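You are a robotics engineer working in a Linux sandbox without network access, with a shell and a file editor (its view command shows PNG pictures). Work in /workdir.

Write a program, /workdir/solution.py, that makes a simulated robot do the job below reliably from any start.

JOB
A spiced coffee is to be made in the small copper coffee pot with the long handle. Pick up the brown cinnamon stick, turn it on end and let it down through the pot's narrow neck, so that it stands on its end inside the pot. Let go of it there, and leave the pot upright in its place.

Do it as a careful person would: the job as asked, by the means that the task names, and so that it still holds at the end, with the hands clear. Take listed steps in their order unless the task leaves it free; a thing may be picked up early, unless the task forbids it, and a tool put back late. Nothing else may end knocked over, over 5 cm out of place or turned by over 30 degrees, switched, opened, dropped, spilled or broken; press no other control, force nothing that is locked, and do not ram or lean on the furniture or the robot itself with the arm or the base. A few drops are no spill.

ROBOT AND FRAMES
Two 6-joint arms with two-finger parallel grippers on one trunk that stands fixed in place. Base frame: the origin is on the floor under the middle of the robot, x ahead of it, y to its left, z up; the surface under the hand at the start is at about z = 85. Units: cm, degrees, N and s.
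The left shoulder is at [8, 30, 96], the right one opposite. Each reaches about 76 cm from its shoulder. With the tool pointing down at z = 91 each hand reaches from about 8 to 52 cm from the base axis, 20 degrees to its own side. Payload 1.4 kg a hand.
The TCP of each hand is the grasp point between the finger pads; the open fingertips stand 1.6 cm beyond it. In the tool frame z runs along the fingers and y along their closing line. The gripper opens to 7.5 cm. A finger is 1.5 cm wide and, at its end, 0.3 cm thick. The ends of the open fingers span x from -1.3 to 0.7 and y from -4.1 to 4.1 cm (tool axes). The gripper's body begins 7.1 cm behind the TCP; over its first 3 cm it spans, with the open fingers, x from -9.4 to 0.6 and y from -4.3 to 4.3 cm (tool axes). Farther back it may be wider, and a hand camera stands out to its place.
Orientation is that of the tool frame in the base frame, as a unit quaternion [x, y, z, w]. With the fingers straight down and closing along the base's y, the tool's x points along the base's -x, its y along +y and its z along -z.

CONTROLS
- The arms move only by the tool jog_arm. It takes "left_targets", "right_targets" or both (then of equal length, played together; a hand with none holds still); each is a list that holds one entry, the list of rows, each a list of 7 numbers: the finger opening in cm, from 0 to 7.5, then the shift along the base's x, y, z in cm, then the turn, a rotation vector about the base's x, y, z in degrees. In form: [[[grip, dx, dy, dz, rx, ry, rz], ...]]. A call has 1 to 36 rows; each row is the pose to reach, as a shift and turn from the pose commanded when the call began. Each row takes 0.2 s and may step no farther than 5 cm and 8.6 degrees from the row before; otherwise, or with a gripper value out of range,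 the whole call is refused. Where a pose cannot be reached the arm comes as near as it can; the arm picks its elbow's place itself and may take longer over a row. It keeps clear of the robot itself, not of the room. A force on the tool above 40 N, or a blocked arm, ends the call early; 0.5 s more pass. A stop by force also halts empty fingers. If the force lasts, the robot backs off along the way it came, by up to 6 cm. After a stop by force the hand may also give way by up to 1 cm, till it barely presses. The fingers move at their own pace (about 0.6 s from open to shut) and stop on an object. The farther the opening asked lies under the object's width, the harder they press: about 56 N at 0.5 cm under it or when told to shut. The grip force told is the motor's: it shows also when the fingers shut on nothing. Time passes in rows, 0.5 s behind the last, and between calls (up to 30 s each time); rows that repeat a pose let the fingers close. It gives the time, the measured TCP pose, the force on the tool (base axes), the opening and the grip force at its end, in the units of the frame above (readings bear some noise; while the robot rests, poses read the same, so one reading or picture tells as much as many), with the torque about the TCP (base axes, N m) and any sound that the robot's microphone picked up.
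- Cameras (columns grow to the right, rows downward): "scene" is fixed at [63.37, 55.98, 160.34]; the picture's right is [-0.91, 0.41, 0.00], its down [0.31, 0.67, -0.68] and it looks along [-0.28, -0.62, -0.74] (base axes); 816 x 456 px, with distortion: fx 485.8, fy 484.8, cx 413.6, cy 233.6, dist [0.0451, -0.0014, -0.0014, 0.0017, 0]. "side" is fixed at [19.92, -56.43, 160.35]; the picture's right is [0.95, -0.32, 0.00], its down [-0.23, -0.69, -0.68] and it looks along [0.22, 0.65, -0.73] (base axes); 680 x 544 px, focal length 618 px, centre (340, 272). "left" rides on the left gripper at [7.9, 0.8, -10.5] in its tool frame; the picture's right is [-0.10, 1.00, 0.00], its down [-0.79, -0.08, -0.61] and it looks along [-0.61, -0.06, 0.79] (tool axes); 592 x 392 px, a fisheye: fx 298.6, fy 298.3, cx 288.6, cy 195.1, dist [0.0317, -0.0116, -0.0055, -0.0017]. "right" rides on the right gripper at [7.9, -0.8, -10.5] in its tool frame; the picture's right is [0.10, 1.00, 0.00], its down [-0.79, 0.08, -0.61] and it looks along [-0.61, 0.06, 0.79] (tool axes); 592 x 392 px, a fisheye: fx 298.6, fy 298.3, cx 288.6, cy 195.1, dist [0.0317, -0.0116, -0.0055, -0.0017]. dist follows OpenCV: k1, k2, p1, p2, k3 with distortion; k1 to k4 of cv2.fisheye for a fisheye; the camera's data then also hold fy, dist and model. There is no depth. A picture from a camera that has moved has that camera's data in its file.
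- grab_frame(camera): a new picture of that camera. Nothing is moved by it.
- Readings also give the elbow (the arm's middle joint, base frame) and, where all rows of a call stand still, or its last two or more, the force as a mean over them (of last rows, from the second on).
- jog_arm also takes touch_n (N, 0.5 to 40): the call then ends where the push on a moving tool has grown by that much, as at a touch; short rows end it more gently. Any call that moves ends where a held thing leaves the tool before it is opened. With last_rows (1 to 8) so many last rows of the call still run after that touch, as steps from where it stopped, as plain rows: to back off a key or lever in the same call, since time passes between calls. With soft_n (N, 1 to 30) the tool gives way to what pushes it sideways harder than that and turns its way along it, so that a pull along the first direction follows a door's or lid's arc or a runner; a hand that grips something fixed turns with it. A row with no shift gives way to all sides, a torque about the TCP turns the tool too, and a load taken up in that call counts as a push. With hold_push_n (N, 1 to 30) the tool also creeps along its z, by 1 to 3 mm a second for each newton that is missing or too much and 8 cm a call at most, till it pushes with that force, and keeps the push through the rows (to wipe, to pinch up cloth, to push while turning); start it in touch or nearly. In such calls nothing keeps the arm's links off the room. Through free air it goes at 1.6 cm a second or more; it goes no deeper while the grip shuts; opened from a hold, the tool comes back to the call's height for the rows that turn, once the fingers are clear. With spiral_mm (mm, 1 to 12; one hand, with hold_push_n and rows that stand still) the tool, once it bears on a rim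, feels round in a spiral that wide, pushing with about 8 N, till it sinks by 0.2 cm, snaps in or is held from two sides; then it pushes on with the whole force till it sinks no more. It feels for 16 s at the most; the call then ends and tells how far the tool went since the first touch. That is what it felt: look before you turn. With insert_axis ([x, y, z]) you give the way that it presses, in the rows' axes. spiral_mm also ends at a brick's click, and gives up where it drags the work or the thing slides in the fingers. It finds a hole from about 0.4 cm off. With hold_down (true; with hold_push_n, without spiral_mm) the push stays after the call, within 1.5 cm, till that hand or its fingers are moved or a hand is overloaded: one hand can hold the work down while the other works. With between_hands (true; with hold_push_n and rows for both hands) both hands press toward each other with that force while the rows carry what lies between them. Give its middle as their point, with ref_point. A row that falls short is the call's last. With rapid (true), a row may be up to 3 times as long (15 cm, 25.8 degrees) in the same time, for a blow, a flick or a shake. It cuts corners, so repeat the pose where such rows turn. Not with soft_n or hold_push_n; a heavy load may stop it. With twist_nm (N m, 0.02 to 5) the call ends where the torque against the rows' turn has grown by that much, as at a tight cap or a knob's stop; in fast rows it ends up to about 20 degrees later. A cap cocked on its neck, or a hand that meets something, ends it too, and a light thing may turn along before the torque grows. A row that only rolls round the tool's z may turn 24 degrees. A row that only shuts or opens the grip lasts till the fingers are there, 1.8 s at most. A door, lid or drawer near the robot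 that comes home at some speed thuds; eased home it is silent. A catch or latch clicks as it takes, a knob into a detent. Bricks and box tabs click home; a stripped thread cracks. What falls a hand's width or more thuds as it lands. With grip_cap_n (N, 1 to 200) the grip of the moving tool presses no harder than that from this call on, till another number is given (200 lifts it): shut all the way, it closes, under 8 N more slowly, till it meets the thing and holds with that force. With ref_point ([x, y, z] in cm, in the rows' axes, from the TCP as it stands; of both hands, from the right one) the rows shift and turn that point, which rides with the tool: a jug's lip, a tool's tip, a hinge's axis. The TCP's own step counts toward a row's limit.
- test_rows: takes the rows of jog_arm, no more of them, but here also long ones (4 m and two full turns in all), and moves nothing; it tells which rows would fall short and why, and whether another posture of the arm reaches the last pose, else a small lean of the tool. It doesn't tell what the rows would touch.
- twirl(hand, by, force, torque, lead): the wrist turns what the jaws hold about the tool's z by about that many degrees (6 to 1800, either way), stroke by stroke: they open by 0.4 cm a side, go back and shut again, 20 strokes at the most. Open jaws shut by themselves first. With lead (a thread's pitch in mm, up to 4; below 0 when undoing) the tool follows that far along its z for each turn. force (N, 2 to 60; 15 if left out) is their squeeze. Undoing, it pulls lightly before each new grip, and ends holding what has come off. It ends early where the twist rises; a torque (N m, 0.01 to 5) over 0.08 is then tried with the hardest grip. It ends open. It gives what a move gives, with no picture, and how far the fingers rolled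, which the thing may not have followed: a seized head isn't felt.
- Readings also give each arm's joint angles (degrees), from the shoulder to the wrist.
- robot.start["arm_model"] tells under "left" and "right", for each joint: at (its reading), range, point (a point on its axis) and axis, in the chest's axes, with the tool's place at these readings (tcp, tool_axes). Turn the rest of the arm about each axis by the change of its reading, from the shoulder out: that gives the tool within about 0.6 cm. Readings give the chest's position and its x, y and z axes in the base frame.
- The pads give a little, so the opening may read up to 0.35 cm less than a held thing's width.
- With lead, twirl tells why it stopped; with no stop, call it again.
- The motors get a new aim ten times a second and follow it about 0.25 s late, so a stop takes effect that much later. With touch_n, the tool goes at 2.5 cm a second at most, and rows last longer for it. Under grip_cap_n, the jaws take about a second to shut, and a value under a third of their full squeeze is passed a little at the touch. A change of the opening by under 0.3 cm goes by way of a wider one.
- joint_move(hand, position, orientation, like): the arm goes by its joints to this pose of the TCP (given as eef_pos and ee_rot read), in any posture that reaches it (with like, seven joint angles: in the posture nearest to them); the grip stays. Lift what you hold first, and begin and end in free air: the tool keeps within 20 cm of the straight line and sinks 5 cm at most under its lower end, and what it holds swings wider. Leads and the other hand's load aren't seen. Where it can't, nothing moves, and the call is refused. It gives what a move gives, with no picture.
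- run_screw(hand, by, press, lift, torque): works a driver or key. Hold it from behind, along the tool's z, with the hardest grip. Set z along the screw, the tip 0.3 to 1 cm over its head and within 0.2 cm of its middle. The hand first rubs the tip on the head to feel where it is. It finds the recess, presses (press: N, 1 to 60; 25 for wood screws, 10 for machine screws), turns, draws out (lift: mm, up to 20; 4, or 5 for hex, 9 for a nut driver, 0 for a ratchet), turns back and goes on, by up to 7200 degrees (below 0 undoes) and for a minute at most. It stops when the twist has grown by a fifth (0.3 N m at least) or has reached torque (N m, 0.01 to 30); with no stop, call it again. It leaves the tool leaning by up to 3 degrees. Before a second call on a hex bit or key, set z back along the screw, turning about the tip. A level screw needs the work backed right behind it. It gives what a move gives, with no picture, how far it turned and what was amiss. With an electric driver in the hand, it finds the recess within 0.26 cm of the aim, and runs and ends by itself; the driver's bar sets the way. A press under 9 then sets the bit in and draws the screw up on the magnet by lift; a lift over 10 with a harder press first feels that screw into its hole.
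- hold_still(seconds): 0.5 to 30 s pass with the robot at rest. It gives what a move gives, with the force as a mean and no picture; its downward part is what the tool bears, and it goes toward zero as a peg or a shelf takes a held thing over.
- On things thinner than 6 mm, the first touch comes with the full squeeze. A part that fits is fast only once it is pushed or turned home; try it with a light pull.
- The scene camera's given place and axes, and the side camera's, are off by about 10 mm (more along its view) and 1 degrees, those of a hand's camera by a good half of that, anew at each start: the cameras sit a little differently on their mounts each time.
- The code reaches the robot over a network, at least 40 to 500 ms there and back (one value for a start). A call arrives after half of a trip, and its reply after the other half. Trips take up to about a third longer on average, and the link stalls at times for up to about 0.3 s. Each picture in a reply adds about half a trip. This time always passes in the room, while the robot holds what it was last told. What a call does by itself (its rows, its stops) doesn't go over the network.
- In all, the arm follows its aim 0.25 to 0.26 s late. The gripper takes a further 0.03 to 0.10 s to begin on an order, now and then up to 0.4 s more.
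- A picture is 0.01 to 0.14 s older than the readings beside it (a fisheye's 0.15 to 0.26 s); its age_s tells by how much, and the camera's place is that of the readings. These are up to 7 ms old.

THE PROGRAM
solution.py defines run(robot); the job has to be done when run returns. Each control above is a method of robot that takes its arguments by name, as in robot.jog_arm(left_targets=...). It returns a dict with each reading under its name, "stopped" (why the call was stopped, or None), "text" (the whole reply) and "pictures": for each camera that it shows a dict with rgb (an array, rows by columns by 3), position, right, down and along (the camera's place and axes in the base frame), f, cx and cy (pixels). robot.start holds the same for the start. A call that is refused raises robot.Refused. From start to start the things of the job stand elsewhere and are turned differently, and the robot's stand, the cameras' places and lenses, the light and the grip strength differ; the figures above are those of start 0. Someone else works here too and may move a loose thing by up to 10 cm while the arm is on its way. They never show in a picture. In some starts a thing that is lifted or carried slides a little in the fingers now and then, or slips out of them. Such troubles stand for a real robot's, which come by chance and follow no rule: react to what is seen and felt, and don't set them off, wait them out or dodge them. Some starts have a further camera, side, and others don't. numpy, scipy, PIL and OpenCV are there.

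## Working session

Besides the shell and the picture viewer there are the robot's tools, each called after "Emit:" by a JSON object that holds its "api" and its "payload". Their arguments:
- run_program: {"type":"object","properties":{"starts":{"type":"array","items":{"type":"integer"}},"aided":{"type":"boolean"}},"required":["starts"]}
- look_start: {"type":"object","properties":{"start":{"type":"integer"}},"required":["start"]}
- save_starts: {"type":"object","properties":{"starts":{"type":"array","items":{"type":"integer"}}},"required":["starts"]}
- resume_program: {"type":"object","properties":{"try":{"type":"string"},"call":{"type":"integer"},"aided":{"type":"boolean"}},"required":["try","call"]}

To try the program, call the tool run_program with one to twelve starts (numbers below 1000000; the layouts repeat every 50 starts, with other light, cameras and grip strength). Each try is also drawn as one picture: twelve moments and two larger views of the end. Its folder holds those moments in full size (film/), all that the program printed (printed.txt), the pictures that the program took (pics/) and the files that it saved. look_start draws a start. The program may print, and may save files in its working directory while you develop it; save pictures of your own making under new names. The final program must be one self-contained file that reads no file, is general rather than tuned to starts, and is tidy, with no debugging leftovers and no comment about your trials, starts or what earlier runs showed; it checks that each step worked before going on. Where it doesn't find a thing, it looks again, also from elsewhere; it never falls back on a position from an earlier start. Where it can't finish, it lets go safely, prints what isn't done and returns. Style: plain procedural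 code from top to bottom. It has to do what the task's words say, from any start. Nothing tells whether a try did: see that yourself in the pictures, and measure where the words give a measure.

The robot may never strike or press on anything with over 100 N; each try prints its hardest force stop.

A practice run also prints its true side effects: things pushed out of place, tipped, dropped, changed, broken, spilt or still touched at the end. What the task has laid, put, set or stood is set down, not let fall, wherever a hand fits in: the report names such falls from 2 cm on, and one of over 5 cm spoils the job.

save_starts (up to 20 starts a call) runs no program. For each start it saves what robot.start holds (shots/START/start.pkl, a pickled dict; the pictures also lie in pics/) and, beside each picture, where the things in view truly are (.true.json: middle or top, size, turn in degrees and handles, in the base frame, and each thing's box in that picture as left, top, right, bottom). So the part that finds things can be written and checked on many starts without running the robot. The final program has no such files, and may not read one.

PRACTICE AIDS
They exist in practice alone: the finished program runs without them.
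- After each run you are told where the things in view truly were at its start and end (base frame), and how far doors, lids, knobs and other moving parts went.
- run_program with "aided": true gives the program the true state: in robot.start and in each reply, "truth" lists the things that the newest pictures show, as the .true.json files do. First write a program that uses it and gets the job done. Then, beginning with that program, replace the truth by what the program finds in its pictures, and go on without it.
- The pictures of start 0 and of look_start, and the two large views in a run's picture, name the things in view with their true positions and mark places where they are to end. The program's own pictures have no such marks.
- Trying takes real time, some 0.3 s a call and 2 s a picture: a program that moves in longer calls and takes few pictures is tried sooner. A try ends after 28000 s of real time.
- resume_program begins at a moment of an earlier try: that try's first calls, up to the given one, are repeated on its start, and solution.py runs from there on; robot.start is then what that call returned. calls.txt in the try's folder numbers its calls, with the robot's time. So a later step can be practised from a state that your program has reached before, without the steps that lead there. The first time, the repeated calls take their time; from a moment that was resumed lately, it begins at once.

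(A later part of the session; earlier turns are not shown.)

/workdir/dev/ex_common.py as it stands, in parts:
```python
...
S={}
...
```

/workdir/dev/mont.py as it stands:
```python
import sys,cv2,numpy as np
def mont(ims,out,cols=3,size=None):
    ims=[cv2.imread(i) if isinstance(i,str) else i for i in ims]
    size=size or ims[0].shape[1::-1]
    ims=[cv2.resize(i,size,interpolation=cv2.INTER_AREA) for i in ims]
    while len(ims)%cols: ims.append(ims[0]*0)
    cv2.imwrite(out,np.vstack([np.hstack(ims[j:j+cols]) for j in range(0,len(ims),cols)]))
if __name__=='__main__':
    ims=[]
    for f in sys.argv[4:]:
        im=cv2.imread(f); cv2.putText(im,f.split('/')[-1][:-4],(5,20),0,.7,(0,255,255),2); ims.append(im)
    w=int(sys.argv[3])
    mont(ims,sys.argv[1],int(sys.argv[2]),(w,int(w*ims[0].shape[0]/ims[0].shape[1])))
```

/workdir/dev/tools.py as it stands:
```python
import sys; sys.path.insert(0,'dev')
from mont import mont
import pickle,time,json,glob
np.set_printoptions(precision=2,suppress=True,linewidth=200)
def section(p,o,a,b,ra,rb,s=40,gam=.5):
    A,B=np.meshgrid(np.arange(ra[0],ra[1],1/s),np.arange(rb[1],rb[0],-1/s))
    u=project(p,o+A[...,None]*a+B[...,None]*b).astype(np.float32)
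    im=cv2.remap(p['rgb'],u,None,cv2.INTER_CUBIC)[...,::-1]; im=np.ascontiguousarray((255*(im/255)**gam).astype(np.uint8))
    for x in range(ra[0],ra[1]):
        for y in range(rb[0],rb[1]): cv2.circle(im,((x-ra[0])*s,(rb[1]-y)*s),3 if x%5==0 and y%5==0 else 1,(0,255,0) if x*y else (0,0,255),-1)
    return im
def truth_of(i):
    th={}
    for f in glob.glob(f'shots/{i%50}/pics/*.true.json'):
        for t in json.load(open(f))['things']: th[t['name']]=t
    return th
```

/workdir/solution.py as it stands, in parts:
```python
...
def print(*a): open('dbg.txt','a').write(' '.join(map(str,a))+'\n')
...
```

View /workdir/pics/a.png

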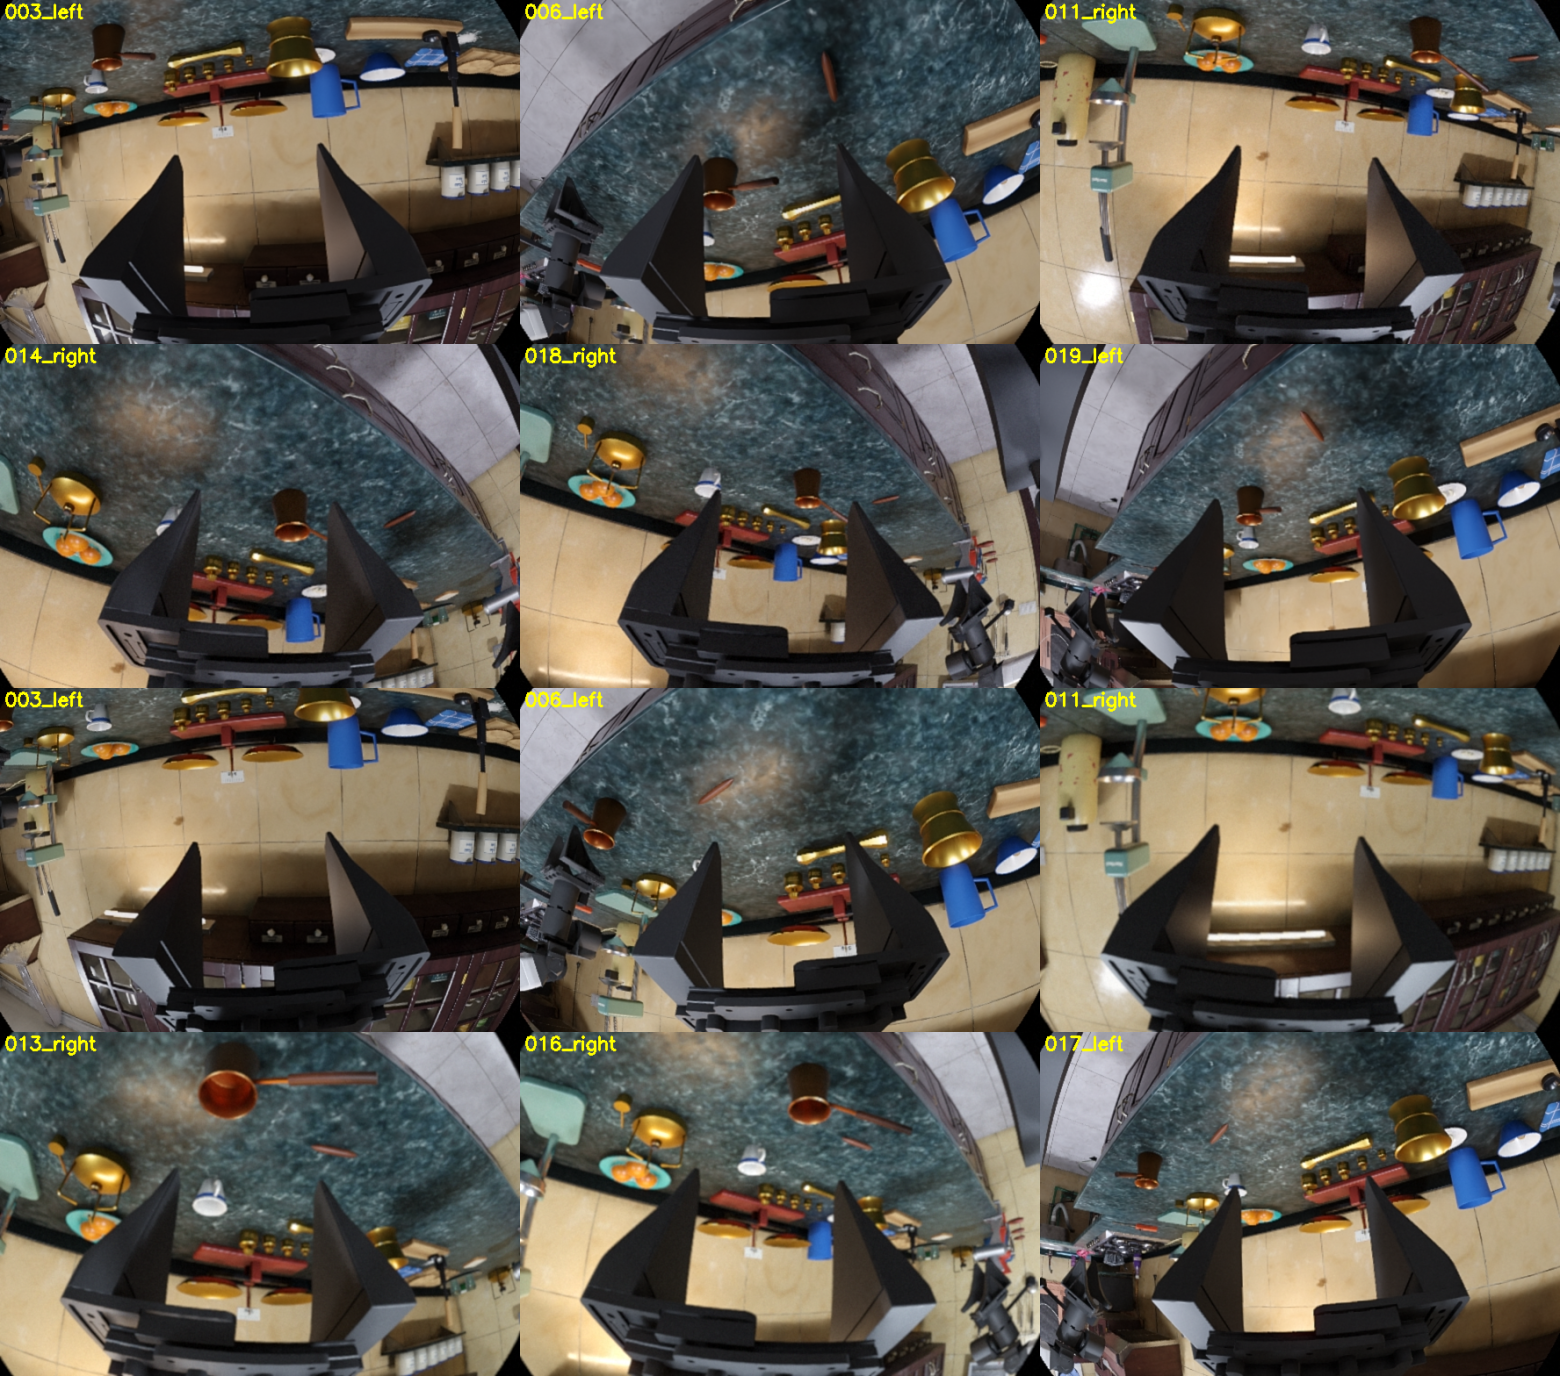

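```bash
mkdir -p /workdir/src; cd /workdir; cat > src/1_head.py <<'E'
"""Stands the cinnamon stick on its end inside the copper coffee pot.

The cameras and the arms are off by more than the pot's neck allows, so every picture is first
placed by the pattern of the counter top. The stick is gripped near one end with the hand at a
slant, which lets the fingertips follow it into the pot's mouth. Where it lies badly for that
grip, it is first laid down at a better spot. Units: cm and degrees, base frame.
"""
import itertools

import cv2
import numpy as np
from scipy import ndimage
from scipy.optimize import least_squares
from scipy.spatial.transform import Rotation

HANDS = {"left": 1, "right": -1}
UP = np.array([0.0, 0.0, 1.0])
TABLE = 85.0

STICK_HALF, STICK_RADIUS = 4.0, 0.6
RIM_HEIGHT, RIM_RADIUS, POT_FLOOR = 6.7, 2.85, 0.25

# The chart is the counter top seen from straight above: rows run along x, columns along y.
CELL = 0.125
CORNER = np.array([26.0, -60.0, TABLE])
GRID = CORNER + CELL * np.dstack([*np.indices((512, 928)), np.zeros((512, 928))])


# ---------------------------------------------------------------- geometry

def length(v):
    return np.linalg.norm(v, axis=-1)


def unit(v):
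    v = np.asarray(v, float)
    return v / (length(v)[..., None] + 1e-12)


def turn(vector):
    """Rotation matrix of a rotation vector in degrees."""
    return Rotation.from_rotvec(vector, degrees=True).as_matrix()


def turn_vector(matrix):
    return Rotation.from_matrix(matrix).as_rotvec(degrees=True)


def heading(degrees):
    """Level unit vector at this angle from the base's x."""
    a = np.radians(degrees)
    return np.stack([np.cos(a), np.sin(a), 0 * a], -1)


def bearing(v):
    return np.degrees(np.arctan2(v[..., 1], v[..., 0]))


# ---------------------------------------------------------------- cameras

def prepare(picture):
    """Adds the camera's pose ("at", "axes") to a picture; "read" keeps the pose as it was told."""
    pic = dict(picture)
    pic["at"] = np.array(pic["position"], float)
    pic["axes"] = Rotation.from_matrix(np.transpose([pic["right"], pic["down"], pic["along"]])).as_matrix()
    pic["read"] = pic["at"], pic["axes"]
    pic["rgb"] = np.asarray(pic["rgb"], np.float32)
    return pic


def project(pic, points):
    """Pixels (column, row) of points."""
    c = (points - pic["at"]) @ pic["axes"]
    k = pic.get("dist", np.zeros(5))
    if pic.get("model") == "fisheye":
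        r = length(c[..., :2]) + 1e-9
        t = np.minimum(np.arctan2(r, c[..., 2]), 1.35)
        u = c[..., :2] * (t * np.polyval([k[3], k[2], k[1], k[0], 1], t * t) / r)[..., None]
    else:
        x, y = np.moveaxis(np.clip(c[..., :2] / np.maximum(c[..., 2:], 1e-3), -1.3, 1.3), -1, 0)
        r2 = x * x + y * y
        gain = np.polyval([k[4], k[1], k[0], 1], r2)
        u = np.stack([x * gain + 2 * k[2] * x * y + k[3] * (r2 + 2 * x * x),
                      y * gain + 2 * k[3] * x * y + k[2] * (r2 + 2 * y * y)], -1)
    return u * [pic["f"], pic.get("fy", pic["f"])] + [pic["cx"], pic["cy"]]


def sample(image, pixels):
    """Values of a one-channel image at pixels; NaN outside it."""
    return ndimage.map_coordinates(image, [pixels[..., 1], pixels[..., 0]], order=1, cval=np.nan)


def blur(image, sigma):
    return cv2.GaussianBlur(image, (0, 0), sigma)


def on_table(pic, rays):
    """Where rays, given in the camera's axes, meet the counter top."""
    d = rays @ pic["axes"].T
    return pic["at"] + d * (TABLE - pic["at"][2]) / np.minimum(d[..., 2:], -1e-3)


def from_above(pic, image, height=0.0):
    """The image laid flat on the chart at a height, and its pixels per cell (0 where unseen)."""
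    u = project(pic, GRID[1::4, 1::4] + [CELL / 2, CELL / 2, height]).astype(np.float32)
    u = cv2.resize(u, GRID.shape[1::-1], interpolation=cv2.INTER_LINEAR)
    a, b = np.gradient(u, axis=(0, 1))
    area = np.abs(a[..., 0] * b[..., 1] - a[..., 1] * b[..., 0])
    detail = area / np.sqrt((a * a + b * b).sum(-1) - area + 1e-9)
    sharp = cv2.remap(image, u, None, cv2.INTER_LINEAR)
    soft = cv2.remap(blur(image, 1.2), u, None, cv2.INTER_LINEAR)
    seen = ((u > 2) & (u < np.array(image.shape[::-1]) - 3)).all(-1)
    return np.where(detail > 1.6, soft, sharp), np.minimum(detail, 1.2) * seen


E
cat > src/2_chart.py <<'E'
# ---------------------------------------------------------------- placing pictures by the counter's pattern

def pattern(pic):
    """The fine pattern that a picture shows on the chart, with each cell's weight."""
    grey, detail = from_above(pic, np.log(pic["rgb"][..., 1:].mean(-1) + 8))
    usable = cv2.erode((detail > 0.17).astype(np.float32), np.ones((7, 7)))
    fine = blur(grey, 0.8) - blur(grey, 3)
    return usable * fine / np.sqrt(blur(fine * fine, 4) + 0.02 ** 2), usable * detail


def match(a, b, reach, half=14, most=300):
    """Pairs of points where patches of pattern a are found again in pattern b."""
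    shared = cv2.blur(((a[1] > 0) & (b[1] > 0)).astype(np.float32), (2 * half, 2 * half))
    lively = cv2.blur(np.abs(a[0]), (2 * half, 2 * half))
    edge = half + 1
    spots = np.argwhere(((shared > 0.8) & (lively > 0.4))[edge:-edge:half, edge:-edge:half]) * half + edge
    spots = spots[np.argsort(-a[1][tuple(spots.T)] * np.random.default_rng(0).random(len(spots)))[:most]]
    pairs = []
    for i, j in spots:
        i0, j0 = max(i - half - reach, 0), max(j - half - reach, 0)
        s = cv2.matchTemplate(b[0][i0:i + edge + reach, j0:j + edge + reach],
                              a[0][i - half:i + edge, j - half:j + edge], cv2.TM_CCORR_NORMED)
        _, best, _, (v, u) = cv2.minMaxLoc(s)
        if best > 0.5 and 0 < u < s.shape[0] - 1 and 0 < v < s.shape[1] - 1:
            du = (s[u + 1, v] - s[u - 1, v]) / (4 * best - 2 * s[u + 1, v] - 2 * s[u - 1, v] + 1e-6)
            dv = (s[u, v + 1] - s[u, v - 1]) / (4 * best - 2 * s[u, v + 1] - 2 * s[u, v - 1] + 1e-6)
            pairs.append([[i, j, 0], [i0 + half + u + du, j0 + half + v + dv, 0]])
    pairs = CORNER + CELL * np.reshape(pairs, (-1, 2, 3))
    if len(pairs) >= 14:
        found, good = cv2.findHomography(pairs[:, 0, :2], pairs[:, 1, :2], cv2.RANSAC, 0.2)
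        if found is not None and good.sum() >= 14:
            return pairs[good.ravel() > 0]
    return pairs[:0]


def adjust(pics, links):
    """Corrects the cameras' poses till matched points coincide.

    A link is (i, j, pairs) between two pictures, or (i, None, pairs) to the chart.
    """
    def rays(i, points):
        return unit((points - pics[i]["at"]) @ pics[i]["axes"])

    links = [(i, j, rays(i, p[:, 0]), p[:, 1] if j is None else rays(j, p[:, 1])) for i, j, p in links]
    spread = np.repeat([[1.0, 3.0] if p.get("model") == "fisheye" else [1.2, 1.0] for p in pics], 3, axis=1)

    def misfit(x):
        for pic, change in zip(pics, x.reshape(-1, 6) * spread):
            pic["at"], pic["axes"] = pic["read"][0] + change[:3], turn(change[3:]) @ pic["read"][1]
        gaps = [on_table(pics[i], a) - (b if j is None else on_table(pics[j], b)) for i, j, a, b in links]
        return np.concatenate([x, np.concatenate(gaps)[:, :2].ravel() / 0.1])

    misfit(least_squares(misfit, np.zeros(6 * len(pics)), max_nfev=20).x)


def bare_counter(a, b):
    """Cells where two patterns agree, which they do only where both show the counter itself."""
    return blur(a[0] * b[0], 6) > 0.6 * np.sqrt(blur(a[0] ** 2, 6) * blur(b[0] ** 2, 6)) + 0.03


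def make_chart(pics):
    """Fits pictures to each other and merges what they show of the bare counter."""
    couples = list(itertools.combinations(range(len(pics)), 2))
    for reach in (52, 28, 8):
        patterns = [pattern(pic) for pic in pics]
        adjust(pics, [(i, j, match(patterns[i], patterns[j], reach, most=150)) for i, j in couples])
    patterns = [pattern(pic) for pic in pics]
    for pic, own in zip(pics, patterns):
        agreed = np.any([bare_counter(own, other) for other in patterns if other is not own], axis=0)
        pic["bare"] = cv2.morphologyEx(agreed.astype(np.uint8), cv2.MORPH_OPEN, np.ones((13, 13)))
    weights = [pic["bare"] * own[1] ** 2 for pic, own in zip(pics, patterns)]
    return sum(w * own[0] for w, own in zip(weights, patterns)) / (sum(weights) + 1e-6), sum(weights)


def place_on_chart(pic, chart):
    """Corrects a picture's camera pose; tells whether enough of the counter was recognised."""
    for reach in (48, 8):
        pairs = match(pattern(pic), chart, reach)
        if not len(pairs):
            return False
        adjust([pic], [(0, None, pairs)])
    return len(pairs) >= 25


E
cat > src/3_fit.py <<'E'
# ---------------------------------------------------------------- finding things

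def redness(pic):
    """High on cinnamon and copper, low on the counter, the fingers and brass."""
    r, g, _ = np.moveaxis(blur(pic["rgb"], 0.6), -1, 0)
    return np.log((r + 8) / (g + 8))


def fit_outline(views, outline, guess, spread, reaches):
    """Fits a shape to the edges where images fall off from inside the shape to outside.

    views holds (picture, image, least step) triples. outline(x, picture) gives lines of points on
    the shape's edge and a point inside for each. Returns x and the share of the edge that was seen.
    """
    guess = x = np.array(guess, float)
    for reach in reaches:
        marks = []
        for pic, image, least in views:
            edge, inside = outline(x, pic)
            u = project(pic, edge)
            normal = unit(np.gradient(u, axis=-2)[..., ::-1] * [1, -1])
            normal *= np.sign(((u - project(pic, inside)) * normal).sum(-1, keepdims=True))
            u, normal = u.reshape(-1, 2), normal.reshape(-1, 2)
            far = max(reach * pic["f"] / length(edge - pic["at"]).mean(), 2.0)
            offsets = np.arange(-far - 1.5, far + 1.6, 0.25)
            profile = sample(image, u[:, None] + offsets[:, None] * normal[:, None])
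            step = np.nan_to_num(profile[:, :-12] - profile[:, 12:])
            offsets = offsets[6:-6]
            best = np.argmax(step * np.exp(-0.5 * (offsets / far) ** 2), axis=1)
            weight = np.clip(step[np.arange(len(u)), best] / least - 0.5, 0, 1)
            marks.append((pic, u + offsets[best, None] * normal, normal, weight))

        def gaps(y):
            return np.concatenate([((project(pic, outline(y, pic)[0]).reshape(-1, 2) - u) * normal).sum(-1)
                                   for pic, u, normal, _ in marks])

        weights = np.concatenate([mark[3] for mark in marks])
        scale = max(1.0, np.average(np.abs(gaps(x)), weights=weights + 1e-9) / 2)

        def misfit(y):
            gap = gaps(y) / scale
            return np.concatenate([(y - guess) / spread, weights * np.sign(gap) * np.sqrt(np.log1p(gap ** 2))])

        x = least_squares(misfit, x, x_scale=spread, max_nfev=25).x
    return x, np.mean((weights > 0.3) & (np.abs(gaps(x)) < 2))


E
cat > dev/t1.py <<'E'
import glob
exec(''.join(open(f).read() for f in sorted(glob.glob('src/*.py')))+open('dev/tools.py').read())
shape=np.array([-0.45,.84,.3,.3,.03])
def outline_s(x,pic,sh):
    back=np.linspace(0.15,4.,16)
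    lines=[];ins=[]
    for s in (1,-1):
        lines.append(np.c_[sh[0]-sh[1]*back*.6,s*3.75+0*back,1.6-back*.6])
        lines.append(np.c_[.6+0*back,s*(3.75+sh[2]+sh[3]*back+sh[4]*back**2),1.6-back])
        ins+= [lines[-1],lines[-2]]
        lines.append(np.c_[.6+0*back,s*(3.75+.08+back*.03),1.6+0*back]); ins.append(lines[-1]-[0,0,1])
    f=lambda P:np.array(P)@turn(x[3:]).T+x[:3]
    return f(lines),f(ins)
V=[]
for f in sorted(glob.glob('runs/006*/log.pkl')):
    L=pickle.load(open(f,'rb'))
    for k,(t,r) in enumerate(L):
        if t=='wall' and r['pictures']:
            (h,p),=r['pictures'].items(); p=prepare(p); m=L[k-1][1]
            R=Rotation.from_quat(m[h+'_ee_rot']).as_matrix(); p['at']=R.T@(p['at']-m[h+'_eef_pos']); p['axes']=R.T@p['axes']
            v=[(p,p['rgb'][...,0],25)]
            x,s=fit_outline(v,lambda x,pic:outline_s(x,pic,shape),np.zeros(6),[1,1,1,.6,.6,.6],(1.5,.6,.2,.1))
            V.append([v,x,h])
for it in range(12):
    SS=[]
    for e in V:
        y,s=fit_outline(e[0],lambda x,pic:outline_s(x[:6]+0,pic,x[6:]),np.r_[e[1][:3],0,0,0,shape],[1,1,1,.6,.6,.6,.05,.02,.3,.3,.1],(.3,.1))
        e[1]=y[:6];SS.append(y[6:])
        if it==11: print(e[2],y,round(s,2))
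    shape=np.mean(SS,0)
print(shape.round(3).tolist(),np.mean([e[1] for e in V],0),np.std([e[1] for e in V],0))
out=[]
for v,x,h in V[:4]:
    p=v[0][0]; im=cv2.resize(p['rgb'][150:290,130:450,::-1].astype(np.uint8),None,fx=2.5,fy=2.5)
    for u in project(p,outline_s(x,p,shape)[0]).reshape(-1,2): cv2.circle(im,tuple(((u-[130,150]+.5)*2.5).astype(int)),1,(0,0,255),-1)
    out.append(im)
mont(out,'pics/a.png',2)
E
python3 dev/t1.py
```

```text
left [-2.58  0.31  1.12  0.28 -0.03 -0.09 -0.45  0.83  0.7  -0.15 -0.01] 0.36
right [-0.04 -0.76 -0.94 -0.06 -0.02  0.04 -0.45  0.84  0.36 -0.36  0.04] 0.19
left [-1.    0.41  1.93  0.07  0.02 -0.06 -0.45  0.84  0.22 -0.01  0.01] 0.36
right [-0.27  0.6  -0.3   0.46 -0.05 -0.04 -0.45  0.84  0.62 -0.27  0.03] 0.21
left [ 1.64  0.13 -0.79  0.16 -0.    0.03 -0.45  0.84  0.08 -0.34  0.02] 0.43
right [-0.61 -0.55  2.3  -0.05 -0.01  0.04 -0.45  0.84  0.33 -0.1  -0.  ] 0.06
left [ 0.57  0.1  -1.86  0.39 -0.05 -0.51 -0.45  0.83  0.16  0.01  0.  ] 0.56
right [-0.23 -0.21  1.26  0.44 -0.09  0.26 -0.45  0.84  0.14  0.12 -0.05] 0.4
left [-0.76  0.41 -1.5   0.15 -0.04 -0.12 -0.45  0.83  0.34 -0.21  0.  ] 0.35
right [-1.05  0.2   0.78  0.44 -0.05 -0.01 -0.45  0.84  0.38 -0.16  0.01] 0.41
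left [ 1.47 -0.6   0.04 -0.05 -0.02  0.07 -0.45  0.84  0.35 -0.04 -0.03] 0.28
right [-0.2  -0.22  1.24  0.3  -0.03 -0.08 -0.45  0.84  0.32 -0.26  0.02] 0.26
left [-1.71  0.56  2.74  0.66 -0.01 -0.77 -0.45  0.84  0.18  0.18 -0.06] 0.65
right [-0.67  0.32  0.61  0.2  -0.02 -0.03 -0.45  0.84  0.22 -0.07  0.03] 0.24
left [ 0.99 -0.13 -0.37  0.02 -0.03 -0.04 -0.45  0.84  0.08 -0.23  0.04] 0.39
right [-0.51 -0.01  0.33  0.26 -0.03  0.03 -0.45  0.84  0.35 -0.16  0.  ] 0.29
[-0.452, 0.835, 0.302, -0.128, 0.004] [-0.31  0.04  0.41  0.23 -0.03 -0.08] [1.07 0.4  1.29 0.21 0.02 0.23]
```

View /workdir/pics/a.png

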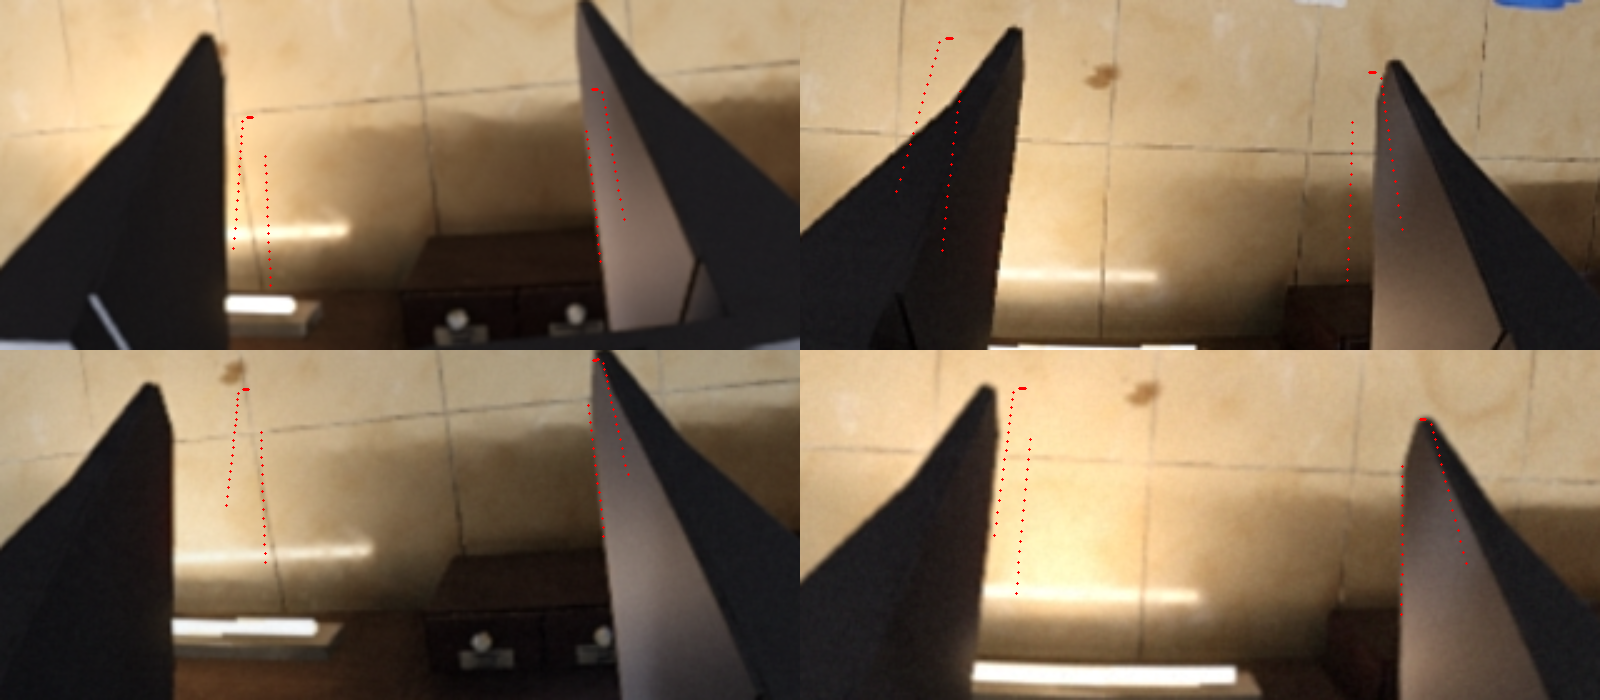

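```bash
cd /workdir; sed -i "s/v=\[(p,p\['rgb'\]\[...,0\],25)\]/v=[(p,-p['rgb'][...,0],25)]/; s/back=np.linspace(0.15,4.,16)/back=np.linspace(0.25,2.8,16)/; s/back\*\.6/back*1/g; s/\.08+back\*\.03/.09+back*.04/" dev/t1.py; python3 dev/t1.py
```

```text
left [-0.19 -0.12  0.97  0.09 -0.14 -0.64 -0.46  0.8   0.29  0.14  0.01] 0.9
right [-0.65  0.16  0.55 -0.07 -0.09  0.08 -0.47  0.8   0.29  0.17  0.01] 0.93
left [ 1.17 -0.34 -1.24 -0.35  0.01  0.5  -0.47  0.81  0.29  0.15  0.01] 0.84
right [ 0.4   0.2  -1.29  0.49 -0.15 -0.25 -0.47  0.8   0.26  0.16  0.01] 0.89
left [-0.06 -0.44 -0.43 -0.07 -0.11  0.03 -0.46  0.8   0.29  0.17  0.01] 0.93
right [-0.53  0.78  0.05 -0.07 -0.05 -0.06 -0.47  0.81  0.28  0.15  0.01] 0.91
left [ 0.08  0.46 -0.22 -0.3  -0.04 -0.03 -0.47  0.81  0.32  0.15  0.01] 0.91
right [ 0.65 -0.6   0.15  0.3  -0.07 -0.38 -0.46  0.8   0.26  0.15  0.01] 0.86
left [ 1.35  0.14 -0.5   0.17  0.01  0.32 -0.46  0.81  0.29  0.15  0.01] 0.93
right [-0.32 -0.1   0.09  0.07 -0.09  0.15 -0.47  0.8   0.28  0.15  0.01] 0.93
left [-0.18  0.2   0.39  0.05 -0.02  0.12 -0.46  0.81  0.29  0.17  0.  ] 0.94
right [ 1.01  0.22 -2.48 -0.28 -0.09  0.25 -0.47  0.8   0.52  0.11  0.06] 0.5
left [-0.35  0.18  1.27  0.13 -0.02 -0.33 -0.46  0.81  0.3   0.16  0.01] 0.9
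right [-0.11  0.12  0.16  0.18 -0.12  0.08 -0.47  0.8   0.26  0.14  0.01] 0.89
left [-0.76  0.34  0.52 -0.03 -0.03  0.14 -0.46  0.81  0.29  0.15  0.01] 0.83
right [ 0.19 -0.31 -0.32  0.   -0.06 -0.02 -0.47  0.81  0.28  0.14  0.01] 0.92
[-0.466, 0.805, 0.299, 0.152, 0.012] [ 0.1   0.06 -0.14  0.02 -0.07 -0.  ] [0.62 0.34 0.9  0.21 0.05 0.28]
```

View /workdir/pics/a.png

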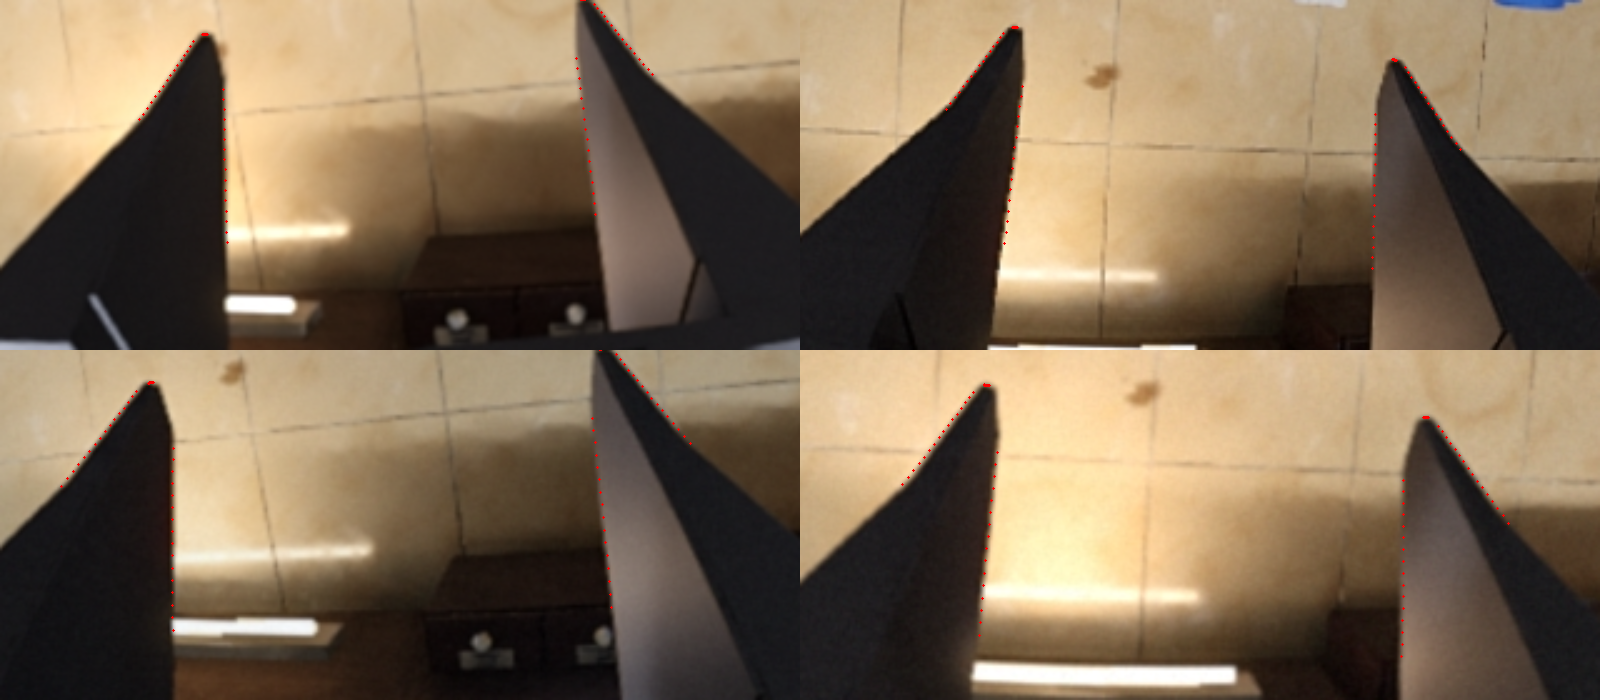

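```bash
cd /workdir; cat > src/4_find.py <<'E'
def finger_outline(x, _):
    """Edges of the wide open fingertips in the tool frame, shifted and turned by x."""
    back = np.linspace(0.25, 2.8, 16)
    edge, inside = [], []
    for side in (1, -1):
        inner = np.c_[-0.47 - 0.8 * back, side * (OPEN / 2 + 0 * back), 1.6 - back]
        outer = np.c_[0.6 + 0 * back, side * (OPEN / 2 + 0.27 + 0.18 * back), 1.6 - back]
        end = np.c_[0.6 + 0 * back, side * (OPEN / 2 + 0.09 + 0.04 * back), 1.6 + 0 * back]
        edge += [inner, outer, end]
        inside += [outer, inner, end - UP]
    return np.array([edge, inside]) @ turn(x[3:]).T + x[:3]


def stick_outline(middle, along, pic):
    """Both flanks and both points of the spindle-shaped stick."""
    s = np.r_[-3.7:-2.7:4j, -2.2:2.2:8j, 2.7:3.7:4j][:, None]
    radius = STICK_RADIUS * np.interp(np.abs(s), [0, 1.8, 2.7, 3.3, 4], [1, 0.97, 0.85, 0.62, 0.15])
    across = unit(np.cross(along, middle - pic["at"]))
    axis = middle + s * along
    ends = [middle + end * STICK_HALF * along + 0.015 * s * across for end in (1, -1)]
    return (np.array([axis + radius * across, axis - radius * across, *ends]),
            np.array([axis, axis, 0 * axis + middle, 0 * axis + middle]))


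def pot_outline(xy, pic):
    """The far side of the pot's rim and the flanks of its belly."""
    foot = np.r_[xy, TABLE]
    eye = pic["at"] - foot
    rim = foot + RIM_HEIGHT * UP
    arcs = rim + RIM_RADIUS * heading(bearing(eye) + np.linspace(80, 280, 24).reshape(3, 8))
    height = np.linspace(0.8, 3.6, 8)
    radius = 3.2 - 0.18 * height
    angle = np.degrees(np.arccos(np.clip((radius - 0.18 * (eye[2] - height)) / length(eye[:2]), -0.7, 0.7)))
    axis = foot + height[:, None] * UP
    flanks = [axis + radius[:, None] * heading(bearing(eye) + side * angle) for side in (1, -1)]
    return np.array([*arcs, *flanks]), np.array([*(0 * arcs + rim), axis, axis])


def handle_line(foot, angle):
    """Points along the pot's handle, from the neck out."""
    out = np.linspace(3, 13, 11)[:, None]
    return foot + out * heading(angle) + (4.3 + 0.455 * out) * UP


def coarse_chart(pic, image, height):
    """The image laid flat at a height, in cells twice as wide as the chart's; NaN where unseen."""
    flat, detail = from_above(pic, image, height)
    return np.where(detail > 0.1, blur(flat, 1.5), np.nan)[::2, ::2]


def around(flat, offsets):
    """For each cell of a coarse chart, the values at these offsets from it."""
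    return np.array([np.roll(flat, -np.rint(o[:2] / (2 * CELL)).astype(int), (0, 1)) for o in offsets])


def peaks(score, count):
    """Cells of the highest local maxima."""
    cells = np.argwhere((score == ndimage.maximum_filter(score, 21)) & (score > 0))
    return cells[np.argsort(-score[tuple(cells.T)])[:count]]


def find_pot(pics):
    """The pot's foot and its handle's direction, or None."""
    votes = []
    for pic in pics:
        _, g, b = np.moveaxis(blur(pic["rgb"], 1), -1, 0)
        flat = coarse_chart(pic, np.minimum(redness(pic), 0.3 + 2 * np.log((g + 8) / (b + 8))), RIM_HEIGHT)
        mouth = np.sort(around(flat, 1.7 * heading(np.arange(0, 360, 45))), axis=0)[1:6].mean(0)
        beside = np.sort(around(flat, 3.7 * heading(np.arange(0, 360, 30))), axis=0)[5]
        votes.append(np.nan_to_num(mouth - np.maximum(beside, 0.25)).clip(0, 0.5))
    best, best_score = None, 0
    for i, j in peaks(sum(votes), 4):
        views = [(pic, redness(pic), 0.15) for pic, vote in zip(pics, votes) if vote[i, j] > 0.12]
        if len(views) >= 2:
            xy, share = fit_outline(views, pot_outline, GRID[2 * i, 2 * j, :2], [1, 1], (0.9, 0.4, 0.2))
            if share > 0.45 and share * sum(votes)[i, j] > best_score:
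                best, best_score = np.r_[xy, TABLE], share * sum(votes)[i, j]
    if best is None:
        return None
    angles = np.arange(0, 360, 2.0)
    lines = np.array([handle_line(best, angle)[3:] for angle in angles])
    wood = sum(np.nan_to_num(sample(redness(pic), project(pic, lines))).clip(0, 0.45).min(1) for pic in pics)
    return {"foot": best, "handle": angles[np.argmax(ndimage.gaussian_filter1d(wood, 1, mode="wrap"))]}


def hidden_by_pot(pic, pot):
    """Mask of the pixels that the pot and its handle cover."""
    mask = np.zeros(pic["rgb"].shape[:2], np.uint8)
    ring = pot["foot"] + 3.3 * heading(np.arange(0, 360, 20))
    handle = handle_line(pot["foot"], pot["handle"])[:, None] + 0.9 * np.r_[np.eye(3), -np.eye(3)]
    for points in (np.r_[ring, ring + RIM_HEIGHT * UP], handle.reshape(-1, 3)):
        if ((points - pic["at"]) @ pic["axes"][:, 2]).min() > 1:
            cv2.fillConvexPoly(mask, cv2.convexHull(np.rint(project(pic, points)).astype(np.int32)), 1)
    return mask > 0


def find_lying_stick(pics, pot, near=None):
    """The middle and direction of the stick on the counter, or None.

    Two pictures must show it at the same spot; one will do where it is expected near a point.
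    """
    angles = np.arange(0, 180, 7.5)
    votes, images = [], []
    for pic in pics:
        images.append(np.where(hidden_by_pot(pic, pot), np.nan, redness(pic)))
        _, g, b = np.moveaxis(blur(pic["rgb"], 0.6), -1, 0)
        brassy = (np.log((g + 8) / (b + 8)) - 0.55).clip(0)
        flat = np.nan_to_num(coarse_chart(pic, np.nan_to_num(images[-1] - brassy), STICK_RADIUS)).clip(0)
        scores = []
        for angle in angles:
            along, across = heading(angle), heading(angle + 90)
            core = np.linspace(-2.8, 2.8, 7)[:, None] * along
            beside = [around(flat, core[::2] + side * across).mean(0) for side in (1.8, -1.8)]
            beyond = around(flat, [5.2 * along, -5.2 * along])
            scores.append(np.sort(around(flat, core), axis=0)[:3].mean(0) - np.max([*beside, *beyond], axis=0))
        votes.append(np.tanh(np.clip(scores, 0, None) / 0.35))
    total = sum(votes)
    if near is not None:
        total = total * (length(GRID[::2, ::2] - near) < 3)
    for i, j in peaks(total.max(0), 3):
        k = total[:, i, j].argmax()
        views = [(pic, image, 0.12) for pic, image, vote in zip(pics, images, votes) if vote[k, i, j] > 0.2]
        if len(views) >= (2 if near is None else 1):
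            x, share = fit_outline(
                views, lambda x, pic: stick_outline(np.r_[x[:2], TABLE + STICK_RADIUS], heading(x[2]), pic),
                [*GRID[2 * i, 2 * j, :2], angles[k]], [1, 1, 8], (1.0, 0.5, 0.25, 0.15))
            if share > 0.4:
                return {"middle": np.r_[x[:2], TABLE + STICK_RADIUS], "along": heading(x[2]), "share": share}
    return None


def map_obstacles(pics, pot, stick):
    """Distance to the other things on the counter, in 1 cm cubes, and to the bare counter's border.

    A point is free where some camera sees bare counter behind it.
    """
    floor = GRID[::8, ::8]
    levels = np.arange(26)
    free = np.zeros((*floor.shape[:2], len(levels)), bool)
    for pic in pics:
        rays = (floor[:, :, None] + levels[:, None] * UP - pic["at"]) @ pic["axes"]
        behind = (on_table(pic, rays) - CORNER) / CELL
        free |= sample(pic["bare"].astype(np.float32), behind[..., 1::-1]) > 0.5
    free[length(floor - pot["foot"]) < 5.5] = True
    if stick is not None:
        line = stick["middle"] + np.arange(-3.5, 4)[:, None] * stick["along"]
        free[length(floor[:, :, None] - line).min(-1) < 2.5] = True
    bare = free[..., 0].copy()
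    free[(np.cumsum(bare, axis=0) < 3) & bare.any(0)] = True
    free[..., TALLEST:] = True
    return ndimage.distance_transform_edt(np.cumsum(free, axis=2)), ndimage.distance_transform_edt(np.pad(bare, 1))[1:-1, 1:-1]


E
sed -i 's/^TABLE = 85.0/TABLE = 85.0\nTALLEST = 12  # height taken for things whose top is not seen\nOPEN = 7.5/' src/1_head.py
cat > dev/t1.py <<'E'
import glob
exec(''.join(open(f).read() for f in sorted(glob.glob('src/*.py')))+open('dev/tools.py').read())
out=[];out2=[];keep={}
for f in sorted(glob.glob('runs/006*/log.pkl')):
    L=pickle.load(open(f,'rb')); n=int(f.split('start')[1].split('/')[0]); th=truth_of(n)
    pics=[prepare(p) for t,r in L for c,p in r['pictures'].items() if t in('near','park') and c!='side']
    t=time.process_time(); ch=make_chart(pics); t1=time.process_time()
    pot=find_pot(pics); st=find_lying_stick(pics,pot); room,border=map_obstacles(pics,pot,st)
    keep[n]=(pics,ch,pot,st,room,border)
    P=th['copper coffee pot'];S=th['cinnamon stick']
    print(n,round(t1-t,1),round(time.process_time()-t1,1),(pot['foot']-P['centre']+5.1*heading(P['yaw']))[:2],(pot['handle']-P['yaw']+180)%360-180,st['middle']-S['centre'],round((bearing(st['along'])-S['yaw']+90)%180-90,1),round(st['share'],2))
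    v=[(p,redness(p),.15) for p in pics]
    def po(x,pic):
        global RIM_HEIGHT,RIM_RADIUS
        RIM_HEIGHT,RIM_RADIUS=x[2:]; return pot_outline(x[:2],pic)
    print('   rim',fit_outline(v,po,[*pot['foot'][:2],6.7,2.85],[1,1,1,1],(.3,.2)), [round(p['at'][2]-p['read'][0][2],2) for p in pics]); RIM_HEIGHT,RIM_RADIUS=6.7,2.85
    h=cv2.resize(((room==0).sum(-1)*20).astype(np.uint8),None,fx=8,fy=8,interpolation=0)
    g=(ch[0]*40+100).clip(0,255).astype(np.uint8)*(ch[1]>0)
    out.append(np.dstack([g,g,np.maximum(g,h)]))
    p=min(pics,key=lambda p:length(p['at']-st['middle']))
    out2.append(section(p,st['middle'],st['along'],unit(np.cross(st['along'],st['middle']-p['at'])),(-5,5),(-3,3),gam=.8))
pickle.dump(keep,open('dev/keep.pkl','wb'))
mont(out+out2,'pics/a.png',4,(400,230))
E
python3 dev/t1.py | sed 's/np.float64//g'
```

```text
51 2.5 1.8 [-0.74  1.31] 3.0 [-0.55  0.3   0.  ] 0.1 1.0
   rim (array([ 63.86, -24.27,   6.58,   2.69]), (0.58)) [(0.27), (-0.09), (-2.65), (-0.69), (0.29)]
54 2.9 1.8 [-0.98  0.07] 2.0 [-1.4   0.03  0.  ] 0.4 1.0
   rim (array([ 57.61, -19.01,   6.78,   2.7 ]), (0.63)) [(-1.17), (-1.3), (-0.11), (-1.11), (-0.5)]
58 2.6 1.7 [-0.41  0.09] 1.0 [-0.33 -0.13  0.  ] -0.1 0.94
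   rim (array([55.7 , -0.79,  6.73,  2.71]), (0.96)) [(-0.34), (-0.3), (-2.13), (-0.89), (-0.44)]
61 2.4 1.8 [0.44 0.13] 114.0 [0.13 0.19 0.  ] 0.3 1.0
   rim (array([ 44.49, -16.57,   6.7 ,   2.73]), (0.965)) [(-0.39), (-0.31), (0.48), (-0.02), (-0.42)]
68 2.7 1.9 [-0.89  1.01] -125.0 [34.75 15.8   0.  ] 1.8 0.51
   rim (array([ 49.42, -27.06,   6.66,   2.73]), (0.89)) [(-0.43), (-0.37), (-1.14), (-0.81), (-0.25)]
71 2.1 1.5 [-0.34 -0.61] 24.0 [ 0.06 -0.4   0.  ] -2.9 1.0
   rim (array([63.49, -8.42,  6.56,  2.81]), (0.69)) [(-0.34), (-0.06), (-0.62), (0.33), (0.29)]
73 2.5 1.6 [-0.72 -0.62] -30.0 [-0.42 -1.12  0.  ] -0.8 1.0
   rim (array([56.54, -5.71,  6.58,  2.76]), (0.835)) [(0.41), (-0.48), (-2.75), (-0.61), (0.16)]
76 3.1 1.9 [0.48 0.29] -23.0 [ 0.46 -0.28  0.  ] -0.5 1.0
   rim (array([ 42.48, -17.1 ,   6.74,   2.67]), (0.945)) [(-0.76), (-1.04), (-0.88), (-1.1), (-0.78)]<string>:409: RuntimeWarning: invalid value encountered in power
<string>:409: RuntimeWarning: invalid value encountered in cast
```

View /workdir/pics/a.png

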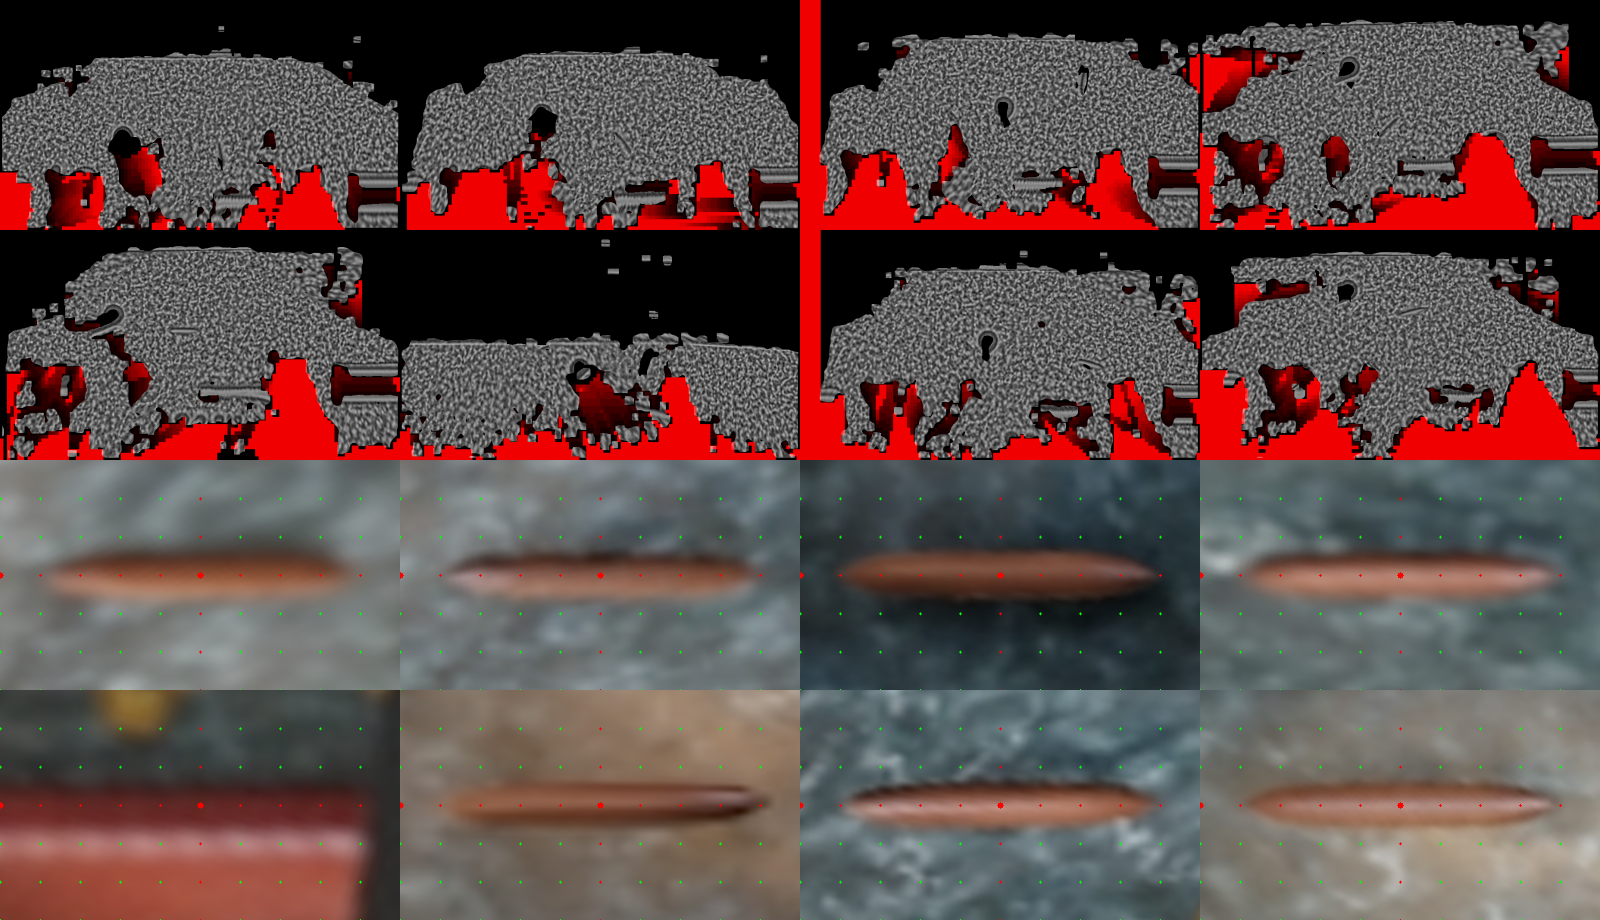

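```bash
cd /workdir; cat > dev/t2.py <<'E'
import glob
exec(''.join(open(f).read() for f in sorted(glob.glob('src/*.py')))+open('dev/tools.py').read())
keep=pickle.load(open('dev/keep.pkl','rb'))
out=[]
for n in (51,54,61,71):
    pics,ch,pot,st,room,border=keep[n]
    pot=find_pot(pics)
    for p in pics:
        c=project(p,pot['foot']+5*UP); s=300/(p['f']*22/length(p['at']-pot['foot']))
        M=np.array([[s,0,150-s*c[0]],[0,s,110-s*c[1]]])
        im=cv2.warpAffine(p['rgb'][...,::-1].astype(np.uint8),M,(300,220),flags=cv2.INTER_CUBIC)
        for u in project(p,np.r_[pot_outline(pot['foot'][:2],p)[0].reshape(-1,3),handle_line(pot['foot'],pot['handle'])]): cv2.circle(im,tuple(np.rint(M@np.r_[u,1]).astype(int)),1,(0,255,0),-1)
        out.append(im)
mont(out,'pics/a.png',5)
E
python3 dev/t2.py
```

```text
(no output)
```

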